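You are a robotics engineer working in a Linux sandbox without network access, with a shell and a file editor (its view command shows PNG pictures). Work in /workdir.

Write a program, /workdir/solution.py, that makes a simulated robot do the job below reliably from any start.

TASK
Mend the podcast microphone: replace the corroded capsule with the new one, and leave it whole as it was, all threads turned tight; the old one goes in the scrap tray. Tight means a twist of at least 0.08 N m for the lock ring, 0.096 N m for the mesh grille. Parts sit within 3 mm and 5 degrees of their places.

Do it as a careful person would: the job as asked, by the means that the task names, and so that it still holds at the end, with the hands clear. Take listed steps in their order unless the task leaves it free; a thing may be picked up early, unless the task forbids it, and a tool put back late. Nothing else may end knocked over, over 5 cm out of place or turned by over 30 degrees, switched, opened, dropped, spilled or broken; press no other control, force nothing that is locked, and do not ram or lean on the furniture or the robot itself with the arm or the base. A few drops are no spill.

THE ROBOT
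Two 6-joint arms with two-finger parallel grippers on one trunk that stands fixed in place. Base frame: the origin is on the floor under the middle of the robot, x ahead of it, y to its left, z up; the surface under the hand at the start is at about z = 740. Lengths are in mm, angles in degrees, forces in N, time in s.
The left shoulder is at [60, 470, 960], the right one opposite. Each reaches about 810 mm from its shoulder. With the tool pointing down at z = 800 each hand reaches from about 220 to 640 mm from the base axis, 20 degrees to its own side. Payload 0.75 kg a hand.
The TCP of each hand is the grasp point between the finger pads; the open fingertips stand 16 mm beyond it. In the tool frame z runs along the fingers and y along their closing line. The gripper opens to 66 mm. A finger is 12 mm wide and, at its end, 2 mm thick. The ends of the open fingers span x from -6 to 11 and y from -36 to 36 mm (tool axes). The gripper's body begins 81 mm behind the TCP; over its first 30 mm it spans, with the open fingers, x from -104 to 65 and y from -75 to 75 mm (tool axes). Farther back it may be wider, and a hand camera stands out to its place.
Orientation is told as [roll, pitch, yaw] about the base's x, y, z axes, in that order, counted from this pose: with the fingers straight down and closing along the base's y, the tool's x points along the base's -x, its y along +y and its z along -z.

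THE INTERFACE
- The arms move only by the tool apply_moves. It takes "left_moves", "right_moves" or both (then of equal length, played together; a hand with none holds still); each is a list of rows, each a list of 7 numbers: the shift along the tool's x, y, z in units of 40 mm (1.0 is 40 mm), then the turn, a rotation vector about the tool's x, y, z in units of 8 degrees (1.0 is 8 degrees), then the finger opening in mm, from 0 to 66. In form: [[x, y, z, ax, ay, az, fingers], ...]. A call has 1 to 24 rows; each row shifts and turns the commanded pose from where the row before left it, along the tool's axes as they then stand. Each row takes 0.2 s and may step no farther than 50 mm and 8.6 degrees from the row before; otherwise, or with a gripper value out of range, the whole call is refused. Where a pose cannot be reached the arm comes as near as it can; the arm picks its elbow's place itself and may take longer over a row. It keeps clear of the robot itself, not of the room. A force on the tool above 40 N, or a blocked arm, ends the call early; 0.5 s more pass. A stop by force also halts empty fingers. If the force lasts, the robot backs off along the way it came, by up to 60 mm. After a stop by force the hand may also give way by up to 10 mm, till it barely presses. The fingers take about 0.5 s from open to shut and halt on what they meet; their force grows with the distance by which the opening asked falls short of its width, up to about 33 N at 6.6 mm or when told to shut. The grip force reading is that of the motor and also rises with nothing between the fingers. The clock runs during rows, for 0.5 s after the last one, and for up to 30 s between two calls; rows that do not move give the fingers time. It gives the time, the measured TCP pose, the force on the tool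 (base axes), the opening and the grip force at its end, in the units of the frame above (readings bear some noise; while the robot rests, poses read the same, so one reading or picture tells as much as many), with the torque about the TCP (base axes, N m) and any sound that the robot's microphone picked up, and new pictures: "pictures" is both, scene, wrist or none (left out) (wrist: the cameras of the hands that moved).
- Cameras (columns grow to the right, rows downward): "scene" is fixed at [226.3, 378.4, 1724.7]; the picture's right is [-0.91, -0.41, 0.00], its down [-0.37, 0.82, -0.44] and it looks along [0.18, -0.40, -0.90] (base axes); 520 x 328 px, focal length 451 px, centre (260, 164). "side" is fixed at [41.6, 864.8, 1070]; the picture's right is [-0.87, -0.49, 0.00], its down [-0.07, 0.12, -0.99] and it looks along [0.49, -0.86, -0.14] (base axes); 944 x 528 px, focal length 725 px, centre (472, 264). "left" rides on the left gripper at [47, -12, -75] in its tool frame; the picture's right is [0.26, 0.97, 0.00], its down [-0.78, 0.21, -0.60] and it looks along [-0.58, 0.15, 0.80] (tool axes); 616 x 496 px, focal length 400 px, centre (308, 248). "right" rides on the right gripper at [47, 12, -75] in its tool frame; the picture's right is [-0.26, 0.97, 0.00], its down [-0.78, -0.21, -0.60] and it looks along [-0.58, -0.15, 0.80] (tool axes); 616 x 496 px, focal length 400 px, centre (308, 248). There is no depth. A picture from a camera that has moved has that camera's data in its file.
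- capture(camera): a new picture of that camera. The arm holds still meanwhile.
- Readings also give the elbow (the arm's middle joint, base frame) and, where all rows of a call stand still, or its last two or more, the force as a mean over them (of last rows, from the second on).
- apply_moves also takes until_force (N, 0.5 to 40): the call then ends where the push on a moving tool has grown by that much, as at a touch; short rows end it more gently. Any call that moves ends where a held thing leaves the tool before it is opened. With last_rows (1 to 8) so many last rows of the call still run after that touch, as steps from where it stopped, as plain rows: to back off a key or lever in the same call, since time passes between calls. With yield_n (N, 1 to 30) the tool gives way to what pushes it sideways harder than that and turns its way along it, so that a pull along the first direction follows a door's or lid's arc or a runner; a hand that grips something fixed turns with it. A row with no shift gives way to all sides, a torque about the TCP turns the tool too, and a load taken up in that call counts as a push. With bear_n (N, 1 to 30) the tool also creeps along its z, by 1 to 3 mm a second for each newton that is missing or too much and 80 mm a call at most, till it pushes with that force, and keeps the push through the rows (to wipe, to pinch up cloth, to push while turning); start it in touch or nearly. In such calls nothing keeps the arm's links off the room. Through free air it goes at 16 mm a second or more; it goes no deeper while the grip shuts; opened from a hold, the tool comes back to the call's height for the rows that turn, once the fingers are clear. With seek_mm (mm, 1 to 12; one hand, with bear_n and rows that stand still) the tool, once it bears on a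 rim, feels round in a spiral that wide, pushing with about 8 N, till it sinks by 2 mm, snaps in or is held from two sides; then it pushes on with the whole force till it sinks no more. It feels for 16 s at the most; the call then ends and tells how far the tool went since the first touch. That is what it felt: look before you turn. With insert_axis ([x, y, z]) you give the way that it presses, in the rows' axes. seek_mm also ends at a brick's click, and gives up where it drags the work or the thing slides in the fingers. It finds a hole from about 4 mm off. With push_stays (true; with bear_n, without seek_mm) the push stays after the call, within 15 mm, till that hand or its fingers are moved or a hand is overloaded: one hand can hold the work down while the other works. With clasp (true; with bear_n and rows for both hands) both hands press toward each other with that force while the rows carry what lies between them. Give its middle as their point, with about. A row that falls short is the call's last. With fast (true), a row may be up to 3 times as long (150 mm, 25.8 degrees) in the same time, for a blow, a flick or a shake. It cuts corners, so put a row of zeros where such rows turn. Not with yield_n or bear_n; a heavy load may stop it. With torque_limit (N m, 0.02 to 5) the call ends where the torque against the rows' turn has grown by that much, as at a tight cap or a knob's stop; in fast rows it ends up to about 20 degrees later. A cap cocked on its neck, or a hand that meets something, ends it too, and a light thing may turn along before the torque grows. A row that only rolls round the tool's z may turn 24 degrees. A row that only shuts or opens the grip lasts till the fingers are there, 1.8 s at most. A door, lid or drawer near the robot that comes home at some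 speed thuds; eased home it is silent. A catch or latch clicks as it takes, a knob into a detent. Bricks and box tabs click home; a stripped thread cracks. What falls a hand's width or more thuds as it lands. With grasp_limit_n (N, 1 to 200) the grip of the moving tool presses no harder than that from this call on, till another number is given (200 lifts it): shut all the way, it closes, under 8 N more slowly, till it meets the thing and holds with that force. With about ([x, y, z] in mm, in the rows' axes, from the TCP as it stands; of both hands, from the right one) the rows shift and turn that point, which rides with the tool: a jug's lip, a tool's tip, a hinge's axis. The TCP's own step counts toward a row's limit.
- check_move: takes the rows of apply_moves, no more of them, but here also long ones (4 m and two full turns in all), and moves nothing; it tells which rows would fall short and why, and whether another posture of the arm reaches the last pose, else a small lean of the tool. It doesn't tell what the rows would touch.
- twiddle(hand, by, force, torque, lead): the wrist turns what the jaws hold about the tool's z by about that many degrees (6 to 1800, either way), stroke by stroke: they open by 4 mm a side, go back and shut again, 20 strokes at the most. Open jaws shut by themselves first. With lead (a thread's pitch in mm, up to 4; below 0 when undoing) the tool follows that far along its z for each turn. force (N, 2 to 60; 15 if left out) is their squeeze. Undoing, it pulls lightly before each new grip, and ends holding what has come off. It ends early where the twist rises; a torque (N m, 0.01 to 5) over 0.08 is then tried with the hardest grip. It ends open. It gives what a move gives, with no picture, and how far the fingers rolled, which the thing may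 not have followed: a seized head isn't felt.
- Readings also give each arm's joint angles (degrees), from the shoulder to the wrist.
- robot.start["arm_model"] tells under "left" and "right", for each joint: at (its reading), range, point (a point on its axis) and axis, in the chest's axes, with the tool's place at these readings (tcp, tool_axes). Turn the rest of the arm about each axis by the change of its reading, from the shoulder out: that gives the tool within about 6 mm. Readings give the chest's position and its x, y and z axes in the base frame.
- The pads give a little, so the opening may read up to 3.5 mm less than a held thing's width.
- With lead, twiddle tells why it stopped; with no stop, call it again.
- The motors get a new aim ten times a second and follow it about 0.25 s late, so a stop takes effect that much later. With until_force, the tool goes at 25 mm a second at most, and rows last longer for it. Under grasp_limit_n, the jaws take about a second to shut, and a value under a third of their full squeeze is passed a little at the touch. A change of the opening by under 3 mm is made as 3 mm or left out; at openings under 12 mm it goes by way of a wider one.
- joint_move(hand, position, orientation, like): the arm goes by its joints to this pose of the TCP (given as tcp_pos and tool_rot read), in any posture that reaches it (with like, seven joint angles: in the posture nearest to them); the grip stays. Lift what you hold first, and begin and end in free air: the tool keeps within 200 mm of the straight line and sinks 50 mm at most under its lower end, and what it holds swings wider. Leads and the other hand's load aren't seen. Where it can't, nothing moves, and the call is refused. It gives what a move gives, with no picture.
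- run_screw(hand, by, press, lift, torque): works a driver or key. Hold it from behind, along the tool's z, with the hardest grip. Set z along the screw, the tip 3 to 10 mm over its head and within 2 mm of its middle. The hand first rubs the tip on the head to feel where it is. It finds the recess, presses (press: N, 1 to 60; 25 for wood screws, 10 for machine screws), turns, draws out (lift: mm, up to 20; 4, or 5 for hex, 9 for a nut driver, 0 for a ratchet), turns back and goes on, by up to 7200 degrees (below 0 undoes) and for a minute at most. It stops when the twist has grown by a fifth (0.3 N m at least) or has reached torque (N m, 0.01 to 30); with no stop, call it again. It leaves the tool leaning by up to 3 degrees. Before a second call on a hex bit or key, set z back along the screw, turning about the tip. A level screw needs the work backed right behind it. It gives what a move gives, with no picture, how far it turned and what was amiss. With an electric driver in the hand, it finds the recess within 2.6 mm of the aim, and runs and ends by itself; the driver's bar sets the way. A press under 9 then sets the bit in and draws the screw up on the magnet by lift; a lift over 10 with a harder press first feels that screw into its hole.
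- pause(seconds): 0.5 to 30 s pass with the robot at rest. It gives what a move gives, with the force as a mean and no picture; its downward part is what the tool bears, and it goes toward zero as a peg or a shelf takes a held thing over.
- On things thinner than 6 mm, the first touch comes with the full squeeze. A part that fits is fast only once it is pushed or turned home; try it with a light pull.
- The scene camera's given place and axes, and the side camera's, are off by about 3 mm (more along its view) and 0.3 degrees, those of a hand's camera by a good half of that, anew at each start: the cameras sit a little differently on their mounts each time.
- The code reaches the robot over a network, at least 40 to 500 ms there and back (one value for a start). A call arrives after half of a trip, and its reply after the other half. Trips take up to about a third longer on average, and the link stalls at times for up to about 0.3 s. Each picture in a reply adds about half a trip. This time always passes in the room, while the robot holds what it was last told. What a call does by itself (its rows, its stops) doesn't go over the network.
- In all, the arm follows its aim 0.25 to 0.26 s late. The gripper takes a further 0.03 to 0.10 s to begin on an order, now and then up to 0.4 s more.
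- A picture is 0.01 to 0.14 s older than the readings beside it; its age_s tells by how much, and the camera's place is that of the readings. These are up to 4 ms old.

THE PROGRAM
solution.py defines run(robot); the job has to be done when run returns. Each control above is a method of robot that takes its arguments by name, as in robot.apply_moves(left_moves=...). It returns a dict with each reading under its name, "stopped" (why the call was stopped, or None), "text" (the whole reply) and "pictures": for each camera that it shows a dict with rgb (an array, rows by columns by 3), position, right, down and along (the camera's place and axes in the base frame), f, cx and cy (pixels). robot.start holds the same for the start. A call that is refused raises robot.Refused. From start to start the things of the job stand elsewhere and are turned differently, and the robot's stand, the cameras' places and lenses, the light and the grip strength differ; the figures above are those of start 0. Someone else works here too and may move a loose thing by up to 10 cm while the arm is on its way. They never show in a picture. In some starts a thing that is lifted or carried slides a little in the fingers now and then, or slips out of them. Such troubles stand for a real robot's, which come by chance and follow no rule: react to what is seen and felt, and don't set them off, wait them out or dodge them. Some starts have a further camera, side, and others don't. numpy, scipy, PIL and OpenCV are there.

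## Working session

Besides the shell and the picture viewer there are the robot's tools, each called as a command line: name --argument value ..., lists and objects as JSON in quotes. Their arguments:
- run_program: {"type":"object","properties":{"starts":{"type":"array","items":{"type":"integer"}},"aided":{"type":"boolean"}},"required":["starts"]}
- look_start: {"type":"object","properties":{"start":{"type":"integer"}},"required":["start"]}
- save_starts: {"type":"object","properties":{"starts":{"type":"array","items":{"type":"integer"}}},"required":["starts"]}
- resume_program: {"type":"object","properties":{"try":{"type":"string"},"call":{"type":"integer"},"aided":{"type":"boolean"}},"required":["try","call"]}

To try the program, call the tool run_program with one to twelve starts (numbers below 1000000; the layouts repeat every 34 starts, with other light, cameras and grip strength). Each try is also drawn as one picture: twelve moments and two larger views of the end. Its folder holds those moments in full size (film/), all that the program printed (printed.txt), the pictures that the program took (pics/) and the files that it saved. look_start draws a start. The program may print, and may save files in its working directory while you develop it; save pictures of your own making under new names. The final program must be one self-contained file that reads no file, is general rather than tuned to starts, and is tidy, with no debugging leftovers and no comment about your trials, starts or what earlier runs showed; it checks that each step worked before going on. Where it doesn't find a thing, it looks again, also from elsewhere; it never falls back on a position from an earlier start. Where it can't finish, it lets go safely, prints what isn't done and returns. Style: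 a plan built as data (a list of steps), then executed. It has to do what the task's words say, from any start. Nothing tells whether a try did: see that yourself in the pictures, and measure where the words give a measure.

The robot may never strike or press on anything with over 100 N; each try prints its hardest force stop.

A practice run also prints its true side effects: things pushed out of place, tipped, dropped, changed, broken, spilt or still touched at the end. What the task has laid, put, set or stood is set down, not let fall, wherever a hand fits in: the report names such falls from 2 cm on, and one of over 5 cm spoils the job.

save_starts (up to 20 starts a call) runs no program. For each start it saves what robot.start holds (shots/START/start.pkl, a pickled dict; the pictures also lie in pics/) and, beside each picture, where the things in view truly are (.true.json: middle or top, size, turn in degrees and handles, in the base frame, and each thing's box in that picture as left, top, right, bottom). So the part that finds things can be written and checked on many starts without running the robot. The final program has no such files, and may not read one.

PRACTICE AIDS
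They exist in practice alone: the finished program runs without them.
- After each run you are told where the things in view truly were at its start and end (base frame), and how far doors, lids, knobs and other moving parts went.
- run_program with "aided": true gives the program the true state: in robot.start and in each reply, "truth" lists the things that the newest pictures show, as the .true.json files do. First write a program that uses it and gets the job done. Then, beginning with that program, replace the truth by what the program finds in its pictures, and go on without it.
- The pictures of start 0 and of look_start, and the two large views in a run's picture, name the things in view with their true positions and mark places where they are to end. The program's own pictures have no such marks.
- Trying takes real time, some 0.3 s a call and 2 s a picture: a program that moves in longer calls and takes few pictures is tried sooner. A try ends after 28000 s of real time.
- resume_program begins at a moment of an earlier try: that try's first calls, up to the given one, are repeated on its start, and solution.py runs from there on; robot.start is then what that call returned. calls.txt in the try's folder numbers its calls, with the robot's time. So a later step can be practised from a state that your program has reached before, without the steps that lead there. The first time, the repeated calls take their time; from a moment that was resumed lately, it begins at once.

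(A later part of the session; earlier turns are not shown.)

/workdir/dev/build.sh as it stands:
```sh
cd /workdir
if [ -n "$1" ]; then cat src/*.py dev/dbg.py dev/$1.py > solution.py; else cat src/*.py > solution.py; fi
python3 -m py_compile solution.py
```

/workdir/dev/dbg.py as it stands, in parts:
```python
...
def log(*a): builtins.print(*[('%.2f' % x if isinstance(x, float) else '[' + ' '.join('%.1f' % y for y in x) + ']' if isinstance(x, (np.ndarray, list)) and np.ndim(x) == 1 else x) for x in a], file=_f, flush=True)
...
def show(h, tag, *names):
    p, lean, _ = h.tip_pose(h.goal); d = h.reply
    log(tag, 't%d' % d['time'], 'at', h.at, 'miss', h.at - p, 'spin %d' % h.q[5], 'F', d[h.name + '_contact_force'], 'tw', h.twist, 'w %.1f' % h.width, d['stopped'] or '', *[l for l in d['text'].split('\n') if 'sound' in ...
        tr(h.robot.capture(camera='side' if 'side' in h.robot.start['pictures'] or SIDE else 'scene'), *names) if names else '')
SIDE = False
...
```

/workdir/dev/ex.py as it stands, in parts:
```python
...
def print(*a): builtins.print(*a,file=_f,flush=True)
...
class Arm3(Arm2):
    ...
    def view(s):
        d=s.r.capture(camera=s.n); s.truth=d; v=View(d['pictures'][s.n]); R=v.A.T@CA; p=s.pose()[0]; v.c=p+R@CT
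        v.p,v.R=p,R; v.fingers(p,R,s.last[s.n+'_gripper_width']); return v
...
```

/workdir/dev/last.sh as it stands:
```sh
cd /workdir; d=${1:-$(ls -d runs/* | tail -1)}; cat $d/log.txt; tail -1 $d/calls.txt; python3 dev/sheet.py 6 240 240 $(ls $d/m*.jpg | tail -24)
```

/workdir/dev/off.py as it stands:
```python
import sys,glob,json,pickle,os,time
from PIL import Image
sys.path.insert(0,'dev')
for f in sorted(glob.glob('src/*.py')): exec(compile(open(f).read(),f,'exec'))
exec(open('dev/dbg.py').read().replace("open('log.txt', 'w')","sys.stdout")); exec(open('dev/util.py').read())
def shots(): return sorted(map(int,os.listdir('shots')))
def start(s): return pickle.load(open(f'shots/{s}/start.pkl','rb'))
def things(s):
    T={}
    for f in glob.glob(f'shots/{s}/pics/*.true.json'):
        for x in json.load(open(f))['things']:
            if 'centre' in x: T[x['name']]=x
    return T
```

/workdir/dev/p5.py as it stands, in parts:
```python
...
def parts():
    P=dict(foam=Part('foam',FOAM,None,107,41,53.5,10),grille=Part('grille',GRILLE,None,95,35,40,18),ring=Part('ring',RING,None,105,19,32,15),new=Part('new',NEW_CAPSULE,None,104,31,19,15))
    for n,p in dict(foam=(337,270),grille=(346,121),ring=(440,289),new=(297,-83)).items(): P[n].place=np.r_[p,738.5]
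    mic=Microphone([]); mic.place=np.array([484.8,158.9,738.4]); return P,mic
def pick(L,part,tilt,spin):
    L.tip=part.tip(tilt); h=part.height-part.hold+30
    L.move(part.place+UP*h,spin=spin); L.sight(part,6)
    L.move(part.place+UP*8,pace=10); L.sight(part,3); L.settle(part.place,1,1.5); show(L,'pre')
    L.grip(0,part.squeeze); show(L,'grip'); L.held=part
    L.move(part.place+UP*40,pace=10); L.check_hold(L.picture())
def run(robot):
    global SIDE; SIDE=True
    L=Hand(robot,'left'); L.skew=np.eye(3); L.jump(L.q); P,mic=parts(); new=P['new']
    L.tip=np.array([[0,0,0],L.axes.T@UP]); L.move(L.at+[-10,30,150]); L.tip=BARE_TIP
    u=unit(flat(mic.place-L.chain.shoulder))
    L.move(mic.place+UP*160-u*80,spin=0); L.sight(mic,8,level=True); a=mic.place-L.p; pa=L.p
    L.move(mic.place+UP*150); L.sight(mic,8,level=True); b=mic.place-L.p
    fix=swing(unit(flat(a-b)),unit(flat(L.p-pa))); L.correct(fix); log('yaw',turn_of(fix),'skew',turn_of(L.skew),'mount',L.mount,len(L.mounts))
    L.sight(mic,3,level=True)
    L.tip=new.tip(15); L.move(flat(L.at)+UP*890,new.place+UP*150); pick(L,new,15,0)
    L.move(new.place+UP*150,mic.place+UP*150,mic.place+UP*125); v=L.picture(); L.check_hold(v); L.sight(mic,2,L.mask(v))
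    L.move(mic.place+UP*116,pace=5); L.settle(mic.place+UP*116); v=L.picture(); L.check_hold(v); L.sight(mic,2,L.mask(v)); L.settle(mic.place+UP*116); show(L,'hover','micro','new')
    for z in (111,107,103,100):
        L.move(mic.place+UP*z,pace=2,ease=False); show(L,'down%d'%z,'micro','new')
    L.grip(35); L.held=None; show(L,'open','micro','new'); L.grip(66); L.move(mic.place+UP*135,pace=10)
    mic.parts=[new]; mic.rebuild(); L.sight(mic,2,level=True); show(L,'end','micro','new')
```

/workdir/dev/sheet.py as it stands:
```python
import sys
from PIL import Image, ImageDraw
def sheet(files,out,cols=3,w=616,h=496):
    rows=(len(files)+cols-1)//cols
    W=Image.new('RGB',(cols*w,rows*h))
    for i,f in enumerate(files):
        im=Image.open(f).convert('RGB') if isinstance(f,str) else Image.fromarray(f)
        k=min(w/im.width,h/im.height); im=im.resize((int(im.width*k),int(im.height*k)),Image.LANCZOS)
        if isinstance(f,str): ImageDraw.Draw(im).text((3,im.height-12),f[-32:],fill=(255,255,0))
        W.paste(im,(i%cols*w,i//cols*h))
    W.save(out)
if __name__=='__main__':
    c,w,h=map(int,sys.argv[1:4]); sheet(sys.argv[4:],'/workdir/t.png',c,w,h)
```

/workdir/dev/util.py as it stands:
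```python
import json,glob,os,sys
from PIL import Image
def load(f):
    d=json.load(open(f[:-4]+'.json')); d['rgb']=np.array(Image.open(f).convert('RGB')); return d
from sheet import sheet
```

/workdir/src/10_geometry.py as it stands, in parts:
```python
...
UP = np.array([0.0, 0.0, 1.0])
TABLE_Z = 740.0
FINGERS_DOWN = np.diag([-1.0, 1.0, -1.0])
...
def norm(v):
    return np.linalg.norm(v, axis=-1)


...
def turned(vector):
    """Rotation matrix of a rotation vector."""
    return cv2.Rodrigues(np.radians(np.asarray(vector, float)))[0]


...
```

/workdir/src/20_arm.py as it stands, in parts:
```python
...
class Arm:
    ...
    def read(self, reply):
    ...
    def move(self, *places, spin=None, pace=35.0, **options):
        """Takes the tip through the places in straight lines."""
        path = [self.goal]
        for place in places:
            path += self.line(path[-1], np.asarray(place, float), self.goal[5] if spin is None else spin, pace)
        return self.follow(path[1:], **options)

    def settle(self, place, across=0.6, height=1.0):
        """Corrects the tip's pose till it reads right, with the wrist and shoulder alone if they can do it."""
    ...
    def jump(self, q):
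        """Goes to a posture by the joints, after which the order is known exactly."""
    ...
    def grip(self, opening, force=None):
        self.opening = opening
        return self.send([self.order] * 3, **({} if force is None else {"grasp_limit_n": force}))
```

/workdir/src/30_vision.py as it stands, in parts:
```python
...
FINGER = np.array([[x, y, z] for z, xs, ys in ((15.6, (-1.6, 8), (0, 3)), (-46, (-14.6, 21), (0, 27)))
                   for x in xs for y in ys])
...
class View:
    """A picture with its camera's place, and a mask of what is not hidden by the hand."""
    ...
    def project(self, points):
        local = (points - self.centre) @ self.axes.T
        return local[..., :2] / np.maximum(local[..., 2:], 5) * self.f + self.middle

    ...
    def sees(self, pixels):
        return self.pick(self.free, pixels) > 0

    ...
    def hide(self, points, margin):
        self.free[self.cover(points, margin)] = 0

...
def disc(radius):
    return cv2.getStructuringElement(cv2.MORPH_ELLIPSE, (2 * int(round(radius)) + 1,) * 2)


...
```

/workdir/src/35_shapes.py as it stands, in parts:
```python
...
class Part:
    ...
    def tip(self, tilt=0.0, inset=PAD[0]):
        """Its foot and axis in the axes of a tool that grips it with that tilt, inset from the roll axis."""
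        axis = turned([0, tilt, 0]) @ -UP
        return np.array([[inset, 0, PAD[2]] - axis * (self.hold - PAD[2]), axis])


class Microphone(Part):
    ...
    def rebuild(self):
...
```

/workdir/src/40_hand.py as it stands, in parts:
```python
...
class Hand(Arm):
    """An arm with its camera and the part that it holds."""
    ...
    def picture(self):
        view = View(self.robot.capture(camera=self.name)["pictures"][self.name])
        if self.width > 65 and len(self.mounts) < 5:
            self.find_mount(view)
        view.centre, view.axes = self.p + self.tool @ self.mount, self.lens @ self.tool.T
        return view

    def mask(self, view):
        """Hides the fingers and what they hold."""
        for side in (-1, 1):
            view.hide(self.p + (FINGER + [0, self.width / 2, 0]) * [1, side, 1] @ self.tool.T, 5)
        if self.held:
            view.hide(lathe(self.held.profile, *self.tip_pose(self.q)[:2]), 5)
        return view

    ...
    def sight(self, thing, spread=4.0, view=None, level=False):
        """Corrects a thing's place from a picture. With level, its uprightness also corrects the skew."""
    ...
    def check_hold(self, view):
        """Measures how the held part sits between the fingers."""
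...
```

```bash
cd /workdir; sh dev/last.sh
```

```text
  #1 see microphone [486.3 161.8 738.9] d [2.9 3.4 1.9 -0.6 1.7] score 0.97
  #2 see microphone [483.4 158.7 740.6] d [-3.9 -3.7 0.2 0.2 0.5] score 0.93
yaw [0.0 0.0 -3.6] skew [-1.6 -1.6 3.6] mount [47.9 -12.7 -77.3] 2
  #3 see microphone [483.5 158.8 740.7] d [-0.2 0.3 0.1 0.0 0.0] score 0.93
  #4 see new [297.3 -82.5 739.3] d [0.2 0.5 0.8 -0.1 -0.2] score 0.83
  #5 see new [297.4 -82.3 739.4] d [0.0 0.2 0.1 -0.1 -0.3] score 0.88
pre t412 at [296.6 -82.3 739.0] miss [-0.7 -0.0 -0.8] spin 0 F [3.3 -8.4 -1.1] tw 0.02 w 65.9  
grip t416 at [296.6 -82.0 739.1] miss [-0.8 0.3 -0.7] spin 0 F [0.6 -2.3 -0.2] tw 0.05 w 18.9  
  #6 hold new [8.5 0.1 30.3] [-14.6 -0.1] d [-0.4 0.1 0.1 -0.1 -0.2] score 0.86
  #7 hold new [8.6 0.1 30.3] [-14.7 -0.1] d [0.0 -0.0 -0.0 -0.0 0.1] score 0.83
  #8 see microphone [485.1 158.7 739.8] d [1.3 -0.1 -0.9 -0.0 -0.4] score 0.92
  #9 hold new [8.5 0.2 30.3] [-14.7 -0.2] d [-0.0 0.0 0.0 -0.0 -0.0] score 0.83
  #10 see microphone [485.3 158.6 739.9] d [-0.0 -0.1 0.1 0.0 -0.4] score 0.94
hover t431 at [484.8 158.3 855.6] miss [-0.4 -0.3 0.1] spin 0 F [-2.1 0.2 -0.5] tw 0.06 w 18.8  T micro 484 155 796 y-46 t0 | new 484 155 871 y-115 t1
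down111 t432 at [485.0 159.0 849.2] miss [-0.3 0.4 -1.7] spin 0 F [-0.1 -0.4 2.5] tw 0.07 w 18.8  T micro 484 155 796 y-46 t0 | new 484 155 865 y-115 t0
down107 t434 at [485.1 158.9 845.7] miss [-0.1 0.3 -1.2] spin 0 F [2.1 -0.3 3.1] tw 0.07 w 18.8  T micro 484 155 796 y-46 t0 | new 484 155 861 y-115 t0
down103 t435 at [485.5 158.9 843.9] miss [0.2 0.3 1.0] spin 0 F [-1.7 2.0 5.1] tw 0.05 w 18.8  T micro 484 155 796 y-46 t0 | new 484 155 860 y-115 t0
down100 t437 at [486.0 158.7 843.8] miss [0.7 0.0 3.9] spin 0 F [0.7 1.8 12.8] tw -0.01 w 18.8  T micro 484 155 797 y-46 t0 | new 484 155 859 y-115 t0
open t439 at [485.1 158.7 837.9] miss [-0.2 0.0 -2.0] spin 0 F [1.7 -0.9 3.7] tw -0.03 w 34.8  T micro 484 155 796 y-46 t0 | new 484 155 859 y-115 t0
  #11 see microphone [485.0 158.7 740.2] d [-0.3 0.1 0.3 0.0 -0.1] score 0.84
end t443 at [484.9 158.3 874.3] miss [-0.3 -0.3 -0.6] spin 0 F [6.8 -5.3 -0.1] tw 0.09 w 65.8  T micro 484 155 796 y-46 t0 | new 484 155 859 y-115 t0
315 443.6 s capture
```

View /workdir/t.png

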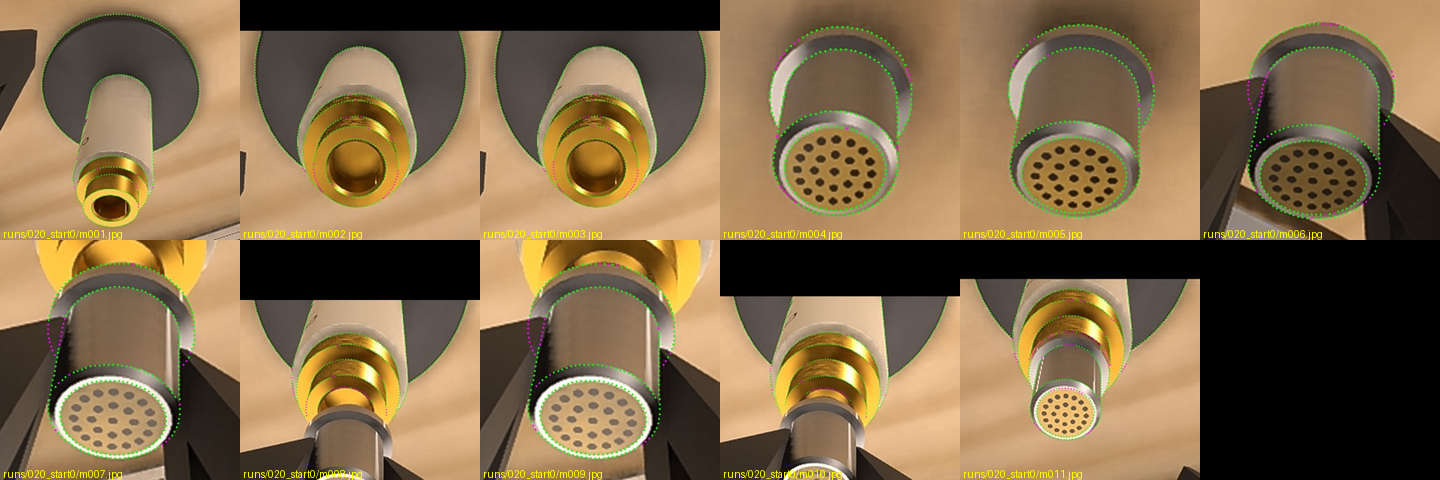

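```bash
cd /workdir; python3 - <<'EOF'
s=open('dev/p5.py').read(); s=s[:s.index('def run(')]
s+='''def begin(robot,on):
    global SIDE; SIDE=True
    L=Hand(robot,'left'); L.skew=turned([-1.6,-1.6,3.6]); L.lean_doubt=.7; L.mounts=[np.array([47.9,-12.7,-77.3])]*5; L.mount=L.mounts[0]; L.jump(L.q); P,mic=parts()
    mic.parts=[P[n] for n in on]; mic.rebuild(); mic.place=np.array([485,158.7,740.2]); return L,P,mic
'''
open('dev/pb.py','w').write(s)
open('dev/p6.py','w').write(s+'''
def run(robot):
    L,P,mic=begin(robot,['new']); ring=P['ring']; N=('micro','ring','new')
    L.tip=ring.tip(); L.move(mic.place+UP*160,ring.place+UP*160); pick(L,ring,0,0)
    L.move(ring.place+UP*160,mic.place+UP*160,mic.place+UP*142); v=L.picture(); L.check_hold(v); L.sight(mic,2,L.mask(v))
    L.settle(mic.place+UP*138,1); L.move(mic.place+UP*128,pace=3); L.settle(mic.place+UP*128); v=L.picture(); L.check_hold(v); L.sight(mic,2,L.mask(v));  show(L,'hover',*N)
    for z in (120,114,110,106,103):
        L.move(mic.place+UP*z,pace=2,ease=False); show(L,'down%d'%z,*N)
    L.move(L.at); show(L,'relax',*N)
    L.grip(46); L.held=None; show(L,'open',*N)
    mic.parts.append(ring)
    for ring.rise in (0,2,4,6): mic.rebuild(); v=L.mask(L.picture()) if ring.rise==0 else v; L.sight(mic,2,v)
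''')
EOF
sh dev/build.sh p6
```

```text
(no output)
```

resume_program --try "020_start0" --call 315 --aided true

```text
start 0: the program ran to its end; ended at 497 s after 41 calls; force stops 0; side effects: none; picture: runs/021_start0/film.png
truly, at the start (base frame, mm): podcast microphone middle [479.0, 156.0, 796.0], turned -60.0 degrees; new capsule middle [294.0, -88.0, 755.0], turned -145.0 degrees; foam windscreen middle [479.0, 156.0, 876.0], turned -60.0 degrees; mesh grille middle [479.0, 156.0, 864.0], turned -60.0 degrees; scrap tray top [502.0, -70.0, 744.0], turned -90.0 degrees; capsule holder middle [362.0, -40.0, 746.0], turned 90.0 degrees; scrap tray middle [502.0, -70.0, 753.0], turned -90.0 degrees; red plug middle [408.0, -425.0, 745.0], turned 90.0 degrees; black keycap middle [362.0, 456.0, 745.0], turned -84.0 degrees
truly, at the end (base frame, mm): podcast microphone middle [484.0, 155.0, 796.0], turned -46.0 degrees; new capsule middle [485.0, 154.0, 859.0], turned -115.0 degrees; foam windscreen middle [337.0, 267.0, 769.0], turned -62.0 degrees; lock ring middle [468.0, 341.0, 747.0], turned 107.0 degrees; mesh grille middle [346.0, 118.0, 769.0], turned 43.0 degrees; corroded capsule middle [518.0, 290.0, 755.0], turned -29.0 degrees; scrap tray top [502.0, -70.0, 744.0], turned -90.0 degrees; scrap tray middle [502.0, -70.0, 753.0], turned -90.0 degrees; leaflet middle [754.0, 153.0, 873.0], turned -88.0 degrees; capsule holder middle [362.0, -40.0, 746.0], turned 90.0 degrees; red plug middle [408.0, -425.0, 745.0], turned 90.0 degrees; red plug middle [408.0, -465.0, 745.0], turned 90.0 degrees; jog wheel middle [542.0, 450.0, 748.0], turned 90.0 degrees; red patch lead middle [524.0, -445.0, 742.0]
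```

```bash
cd /workdir; sh dev/last.sh
```

```text
  #1 see ring [440.0 289.2 738.5] d [0.0 0.2 -0.0 0.0 -0.0] score 0.00
  #2 see ring [439.7 289.1 738.4] d [-0.3 0.1 -0.1 0.0 0.0] score 0.00
pre t455 at [440.3 288.7 739.4] miss [0.3 -0.2 0.2] spin 0 F [0.0 -1.0 -0.3] tw 0.03 w 65.8  
grip t459 at [441.0 289.4 739.4] miss [1.0 0.4 0.2] spin 0 F [-0.9 -0.2 -0.3] tw 0.04 w 0.0  
  #3 hold ring [-2.5 -0.0 13.3] [-0.8 0.0] d [-5.6 -0.0 -5.7 0.0 0.8] score 0.15
  #4 hold ring [3.8 -0.2 21.9] [1.0 -0.0] d [1.0 -0.2 2.9 -0.0 -1.0] score 0.26
  #5 see microphone [483.6 158.4 739.4] d [-1.4 -0.2 -0.8 -0.2 -0.1] score 0.92
  #6 hold ring [3.5 -0.2 22.3] [-0.6 0.0] d [0.4 -0.2 3.3 0.0 0.6] score 0.29
  #7 see microphone [484.5 157.7 740.4] d [0.8 -0.6 1.0 -0.2 -0.2] score 0.94
hover t484 at [484.0 157.9 872.2] miss [0.4 -0.5 4.8] spin 0 F [-0.6 0.6 6.2] tw -0.04 w 0.0  T micro 484 155 796 y-46 t0 | ring 468 341 747 y107 t0 | new 484 155 859 y-115 t0
down120 t486 at [484.6 157.9 872.1] miss [0.1 0.2 11.7] spin 0 F [-1.2 0.0 20.5] tw -0.01 w 0.0  T micro 484 155 797 y-46 t0 | ring 468 341 747 y107 t0 | new 485 154 859 y-114 t0
down114 t487 at [484.9 157.9 872.1] miss [0.3 0.2 17.7] spin 0 F [0.3 1.3 26.4] tw -0.09 w 0.0  T micro 484 155 797 y-46 t0 | ring 468 341 747 y107 t0 | new 485 154 860 y-114 t0
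down110 t489 at [485.1 157.7 872.1] miss [0.6 0.0 21.6] spin 0 F [-2.7 1.9 31.1] tw 0.00 w 0.0  T micro 484 155 797 y-46 t0 | ring 468 341 747 y107 t0 | new 485 154 860 y-114 t0
down106 t490 at [485.3 157.7 872.0] miss [0.8 -0.0 25.5] spin 0 F [-2.7 2.4 33.9] tw -0.01 w 0.0  T micro 484 155 797 y-46 t0 | ring 468 341 747 y107 t0 | new 485 154 860 y-114 t0
down103 t492 at [485.4 157.6 871.9] miss [0.9 -0.1 28.5] spin 0 F [-2.4 1.8 36.2] tw -0.01 w 0.0  T micro 484 155 797 y-46 t0 | ring 468 341 747 y107 t0 | new 485 154 860 y-114 t0
relax t494 at [485.9 157.1 876.6] miss [0.5 -0.5 4.6] spin 0 F [1.8 -0.5 3.4] tw -0.09 w 0.0  T micro 484 155 796 y-46 t0 | ring 468 341 747 y107 t0 | new 485 154 859 y-115 t0
open t496 at [486.0 157.9 875.1] miss [0.6 0.3 3.1] spin 0 F [-2.0 1.5 0.4] tw -0.03 w 45.9  T micro 484 155 796 y-46 t0 | ring 468 341 747 y107 t0 | new 485 154 859 y-115 t0
  #8 see microphone [485.1 157.6 740.6] d [0.5 -0.0 0.2 -0.2 -0.2] score 0.65
  #9 see microphone [485.3 157.5 741.1] d [0.1 -0.1 0.4 -0.1 -0.1] score 0.71
  #10 see microphone [485.3 157.5 741.1] d [-0.0 0.0 0.0 -0.1 -0.1] score 0.71
  #11 see microphone [485.3 157.5 741.1] d [-0.1 0.1 0.0 -0.1 -0.1] score 0.69
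356 496.8 s capture
```

View /workdir/t.png

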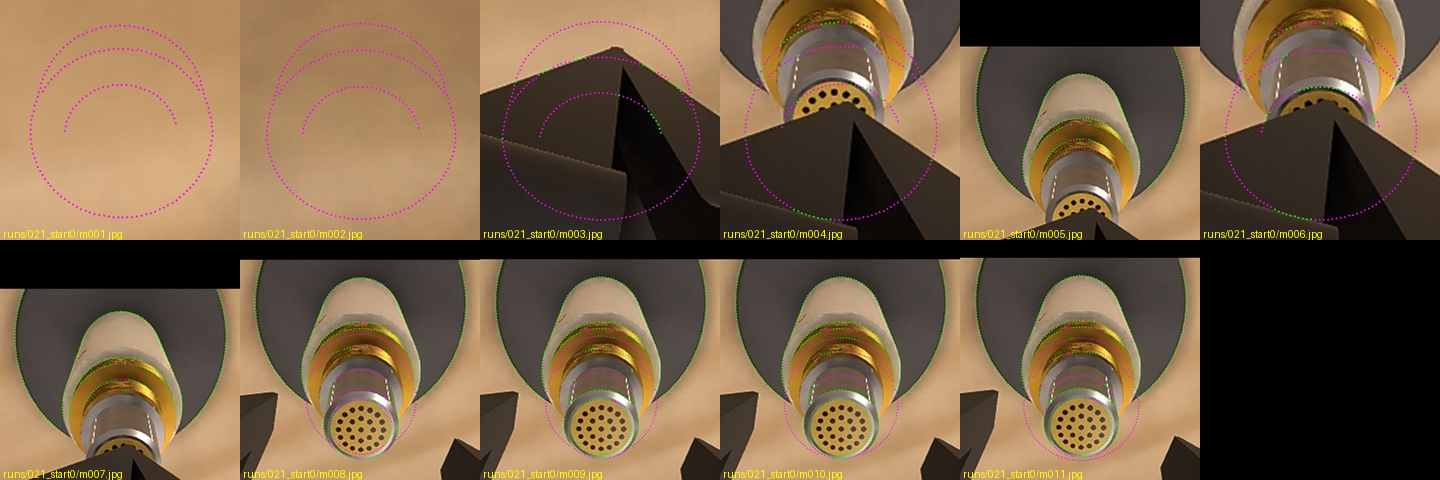

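```bash
cd /workdir; cat > dev/b2.py <<'EOF'
exec(open('dev/off.py').read())
ims=[]
for s in shots()[::3]:
    d=start(s); ims.append(d['pictures']['right' if s%2 else 'left']['rgb'])
sheet(ims,'t.png',6,308,248)
ims=[start(s)['pictures']['scene']['rgb'] for s in shots()[1::5]][:9]
sheet(ims,'t2.png',3,520,328)
EOF
python3 dev/b2.py
```

```text
(no output)
```

View /workdir/t.png

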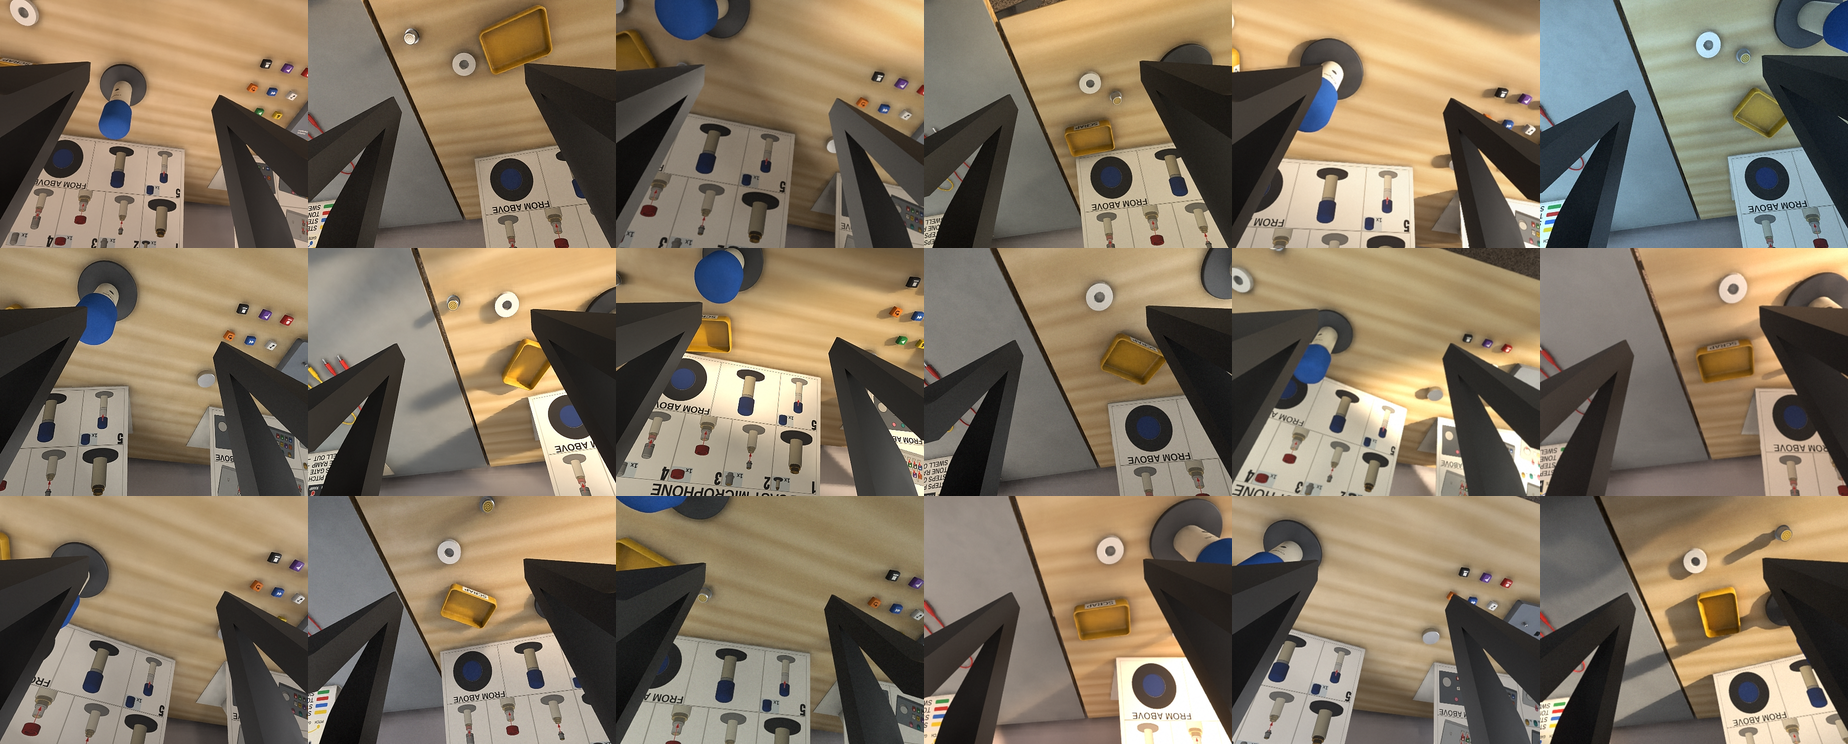

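View /workdir/t2.png

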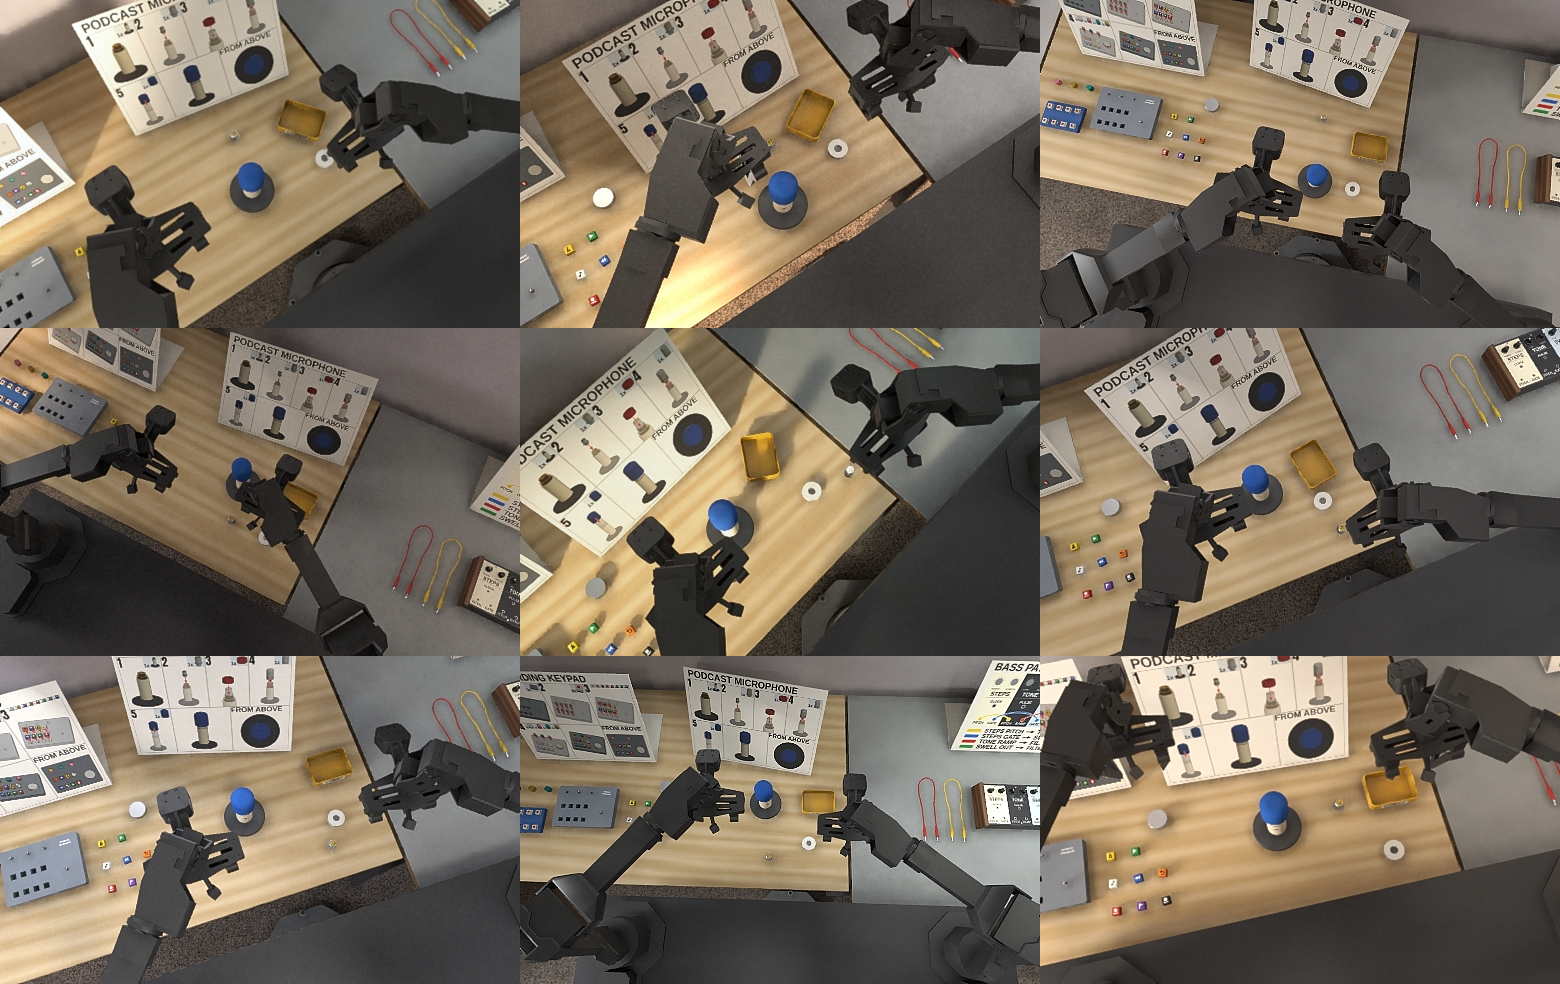

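```bash
cd /workdir; cat > src/33_marks.py <<'EOF'
CELL = 2.0
GRID = np.stack(np.meshgrid(np.arange(120, 760, CELL), np.arange(-340, 480, CELL), [TABLE_Z], indexing="ij"), -1)[:, :, 0]


def hues(view):
    """Log brightness, yellow against blue, and red against green."""
    r, g, b = np.log(cv2.GaussianBlur(view.rgb.astype(np.float32), (0, 0), 0.8) + 10).transpose(2, 0, 1)
    return (r + g + b) / 3, (r + g) / 2 - b, r - g


def ramp(values, none, full):
    return ((values - none) / (full - none)).clip(0, 1)


def blue_marks(view):
    return ramp(hues(view)[1], -0.4, -1.1)


def red_marks(view):
    _, yellow, red = hues(view)
    return ramp(red - 0.5 * yellow, 0.25, 0.6)


def yellow_marks(view):
    _, yellow, red = hues(view)
    return ramp(yellow - red, 0.5, 0.9)


def dark_marks(view):
    light, yellow, _ = hues(view)
    return ramp(light - np.percentile(light[view.free > 0], 70), -0.3, -0.7) * ramp(abs(yellow), 0.5, 0.3)


def speckle_marks(view):
    """Fine contrast in all directions, as on mesh and small metal parts."""
    return ramp(np.sqrt(cv2.cornerMinEigenVal(view.tone.mean(2), 5).clip(0)), 1.0, 5.0)


def blurred(plan, mm):
    return cv2.GaussianBlur(plan.astype(np.float32), (0, 0), mm / CELL)


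def spots(view, thing):
    """Places on the table where a thing's marks stand out from their surroundings, with their strengths."""
    marks, height, size = thing.marks
    pixels = view.project(GRID + UP * height)
    shown = view.sees(pixels)
    plan = view.pick(marks(view), pixels) * shown
    response = blurred(plan, size) - 1.5 * blurred(plan, 2.5 * size) / (blurred(shown, 2.5 * size) + 0.05)
    peaks = (response == cv2.dilate(response, disc(2 * size / CELL))) & (response > 0.04) & shown
    return [(GRID[peaks][i], response[peaks][i]) for i in np.argsort(-response[peaks])]


EOF
cat > dev/b3.py <<'EOF'
exec(open('dev/off.py').read())
class T: pass
res={}
for s in shots():
    d=start(s)
    for n in ('left','right','scene'):
        th={x['name']:x for x in json.load(open(glob.glob(f'shots/{s}/pics/*{n}.true.json')[0]))['things'] if 'centre' in x}
        v=View(d['pictures'][n])
        if n!='scene':
            R=Rotation.from_euler('xyz',d[n+'_tool_rot'],degrees=True).as_matrix()@FINGERS_DOWN
            for sg in(-1,1): v.hide(d[n+'_tcp_pos']+((FINGER+[0,33,0])*[1,sg,1])@R.T,22)
        for name,marks in (('foam windscreen',(blue_marks,136,18)),('scrap tray',(yellow_marks,15,30)),('new capsule',(speckle_marks,25,6)),('podcast microphone',(dark_marks,10,35))):
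            if name not in th: continue
            x=th[name]; b=np.array(x['box']); 
            C=np.array([[b[0],b[1]],[b[2],b[1]],[b[0],b[3]],[b[2],b[3]],(b[:2]+b[2:])/2])
            if not v.sees(C).all(): continue
            t=T(); t.marks=marks; S=spots(v,t); k=[i for i,(p,_) in enumerate(S) if (abs(v.project(p+UP*marks[1])-C[4])<(b[2:]-b[:2])/2+2).all()]
            res.setdefault((name,n=='scene'),[]).append((s,k[0] if k else -1,S[k[0]][1] if k else 0,max([r for i,(p,r) in enumerate(S) if i not in k]+[0]),norm((S[k[0]][0]-x['centre'])[:2]) if k else 0))
for k,r in res.items():
    r=np.array(r); print(k,len(r),'resp',np.percentile(r[:,2]*100,[0,10,50]),'other',np.percentile(r[:,3]*100,[50,90,100]),'err',np.percentile(r[:,4],[50,90]),'bad',[(int(a[0]),int(a[1])) for a in r if a[1]!=0])
EOF
python3 -c "
import json,glob;print(json.load(open(glob.glob('/workdir/shots/3/pics/*right.true.json')[0]))['things'][0])"; time python3 dev/b3.py
```

```text
{'name': 'podcast microphone', 'centre': [528.0, 119.0, 796.0], 'size': [108.0, 108.0, 113.0], 'yaw': -100.0, 'tilt': 0, 'foot_top_z': [740.0, 853.0]}Traceback (most recent call last):
  File "/workdir/dev/b3.py", line 14, in <module>
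    x=th[name]; b=np.array(x['box']);
                           ~^^^^^^^
KeyError: 'box'

real	0m0.376s
user	0m0.495s
sys	0m0.060s
```

```bash
cd /workdir; python3 -c "
import json,glob;d=json.load(open(glob.glob('/workdir/shots/3/pics/*right.true.json')[0]));print({k:str(v)[:300] for k,v in d.items() if k!='things'})"
```

```text
{'time_s': '0.0'}
```

```bash
cd /workdir; python3 -c "
import json,glob;d=json.load(open(glob.glob('/workdir/shots/3/pics/*right.true.json')[0]));print([x for x in d['things'] if 'caps' in x['name'] or 'tray' in x['name']])"
```

```text
[{'name': 'new capsule', 'centre': [292.0, -166.0, 755.0], 'size': [25.0, 25.0, 31.0], 'yaw': -122.0, 'tilt': 0, 'foot_top_z': [740.0, 771.0], 'box': [191, 56, 223, 90]}, {'name': 'scrap tray', 'top': [343.0, 6.0, 744.0], 'size': [104.0, 74.0], 'yaw': 100.0}, {'name': 'capsule holder', 'centre': [362.0, -90.0, 746.0], 'size': [44.0, 44.0, 12.0], 'yaw': 90.0, 'tilt': 0, 'foot_top_z': [740.0, 752.0], 'box': [289, 102, 335, 152]}, {'name': 'scrap tray', 'centre': [343.0, 6.0, 753.0], 'size': [110.0, 80.0, 26.0], 'yaw': 100.0, 'tilt': 0, 'foot_top_z': [740.0, 766.0], 'box': [341, 10, 489, 150]}]
```

```bash
cd /workdir; sed -i "s/if 'centre' in x}/if 'box' in x and 'centre' in x}/" dev/b3.py; time python3 dev/b3.py
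```

```text
('foam windscreen', False) 4 resp [21.4 21.8 24. ] other [0. 0. 0.] err [16.6 17.9] bad []
('podcast microphone', False) 5 resp [23.6 24.1 25.9] other [ 8.1 15.8 19.4] err [36.  37.2] bad []
('foam windscreen', True) 54 resp [16.6 21.  25.8] other [ 5.2  7.2 12.2] err [5.  7.8] bad []
('scrap tray', True) 54 resp [ 0.   5.8 17.5] other [0.  0.  6.2] err [20.5 30.6] bad [(7, -1), (24, -1)]
('new capsule', True) 54 resp [ 0.   9.9 19.7] other [33.3 36.3 43. ] err [ 8.2 15.1] bad [(0, 99), (1, 24), (2, 14), (3, 39), (4, 33), (5, 6), (6, 68), (7, 62), (8, 8), (10, -1), (11, 20), (12, 86), (13, 46), (14, 8), (15, 5), (16, 14), (17, 1), (18, 6), (19, 21), (20, 11), (21, 52), (22, 29), (23, 60), (24, 31), (25, 20), (26, 51), (27, 20), (28, 21), (29, -1), (30, 21), (31, 1), (32, 6), (33, 59), (34, 8), (35, 41), (70, 7), (105, 21), (140, 61), (175, 4), (210, 7), (245, 1), (280, 33), (315, 9), (350, 84), (385, 47), (420, 89), (455, 42), (490, 10), (525, 6), (560, 25), (595, 22), (630, 95), (665, 15)]
('podcast microphone', True) 54 resp [ 0.   0.  11.4] other [22.2 27.2 33.8] err [19.1 29.5] bad [(0, -1), (1, 3), (2, 1), (3, 2), (4, 1), (5, -1), (6, -1), (8, -1), (10, 3), (11, -1), (12, -1), (13, -1), (14, 4), (15, 5), (17, 3), (18, 4), (19, 2), (20, -1), (21, -1), (22, -1), (23, 5), (24, -1), (25, -1), (26, 2), (27, 3), (28, -1), (29, 2), (30, -1), (31, 4), (32, 6), (33, -1), (34, 5), (35, 2), (70, 3), (105, -1), (140, 5), (175, -1), (210, 4), (245, 1), (280, 7), (315, 2), (350, 2), (385, 4), (420, 2), (455, 1), (490, 2), (525, 3), (560, 3), (595, 2), (630, -1), (665, -1)]
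('scrap tray', False) 20 resp [13.1 15.6 21. ] other [0. 0. 0.] err [29.3 47.8] bad []
('new capsule', False) 29 resp [18.8 23.3 29.9] other [27.1 34.2 39.6] err [17.5 26.7] bad [(13, 1), (15, 9), (20, 2), (23, 4), (31, 3), (33, 2), (315, 1), (595, 1), (595, 3)]
real	0m10.355s
user	0m9.979s
sys	0m0.552s
```

```bash
cd /workdir; cat >> src/33_marks.py <<'EOF'
def bare_table(view, near):
    """Which cells of the grid show the bare table top, whose colour is sampled around a place on it."""
    pixels = view.project(GRID)
    light, yellow, red = (view.pick(hue, pixels) for hue in hues(view))
    sample = (abs(norm(GRID - near) - 110) < 40) & view.sees(pixels)
    sample &= light > np.percentile(light[sample], 75) - 0.5
    light, yellow, red = (hue - np.median(hue[sample]) for hue in (light, yellow, red))
    glare = view.pick(view.rgb[..., 0], pixels) > 245
    bare = view.sees(pixels) & (light > -0.9) & (abs(yellow - 0.05) < 0.19 + 0.08 * glare) & (abs(red) < 0.12 + 0.08 * glare)
    bare &= view.pick(speckle_marks(view), pixels) < 0.15
    _, patches = cv2.connectedComponents(cv2.morphologyEx(bare.astype(np.uint8), cv2.MORPH_OPEN, disc(8 / CELL)))
    return (patches > 0) & (np.bincount(patches.ravel())[patches] * CELL ** 2 > 5000)


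EOF
cat > dev/b4.py <<'EOF'
exec(open('dev/off.py').read())
ims=[]
for s in shots():
    v=View(start(s)['pictures']['scene']); m=np.r_[things(s)['podcast microphone']['centre'][:2],740]; b=bare_table(v,m)
    im=v.pick(v.rgb,v.project(GRID)).copy(); im[b]=im[b]*.6+[0,100,0]; im=np.ascontiguousarray(im[::-1,::-1]); cv2.putText(im,str(s),(5,30),0,1,(255,255,0),2); ims.append(im)
sheet(ims,'t.png',9,205,160)
EOF
python3 dev/b4.py
```

```text
(no output)
```

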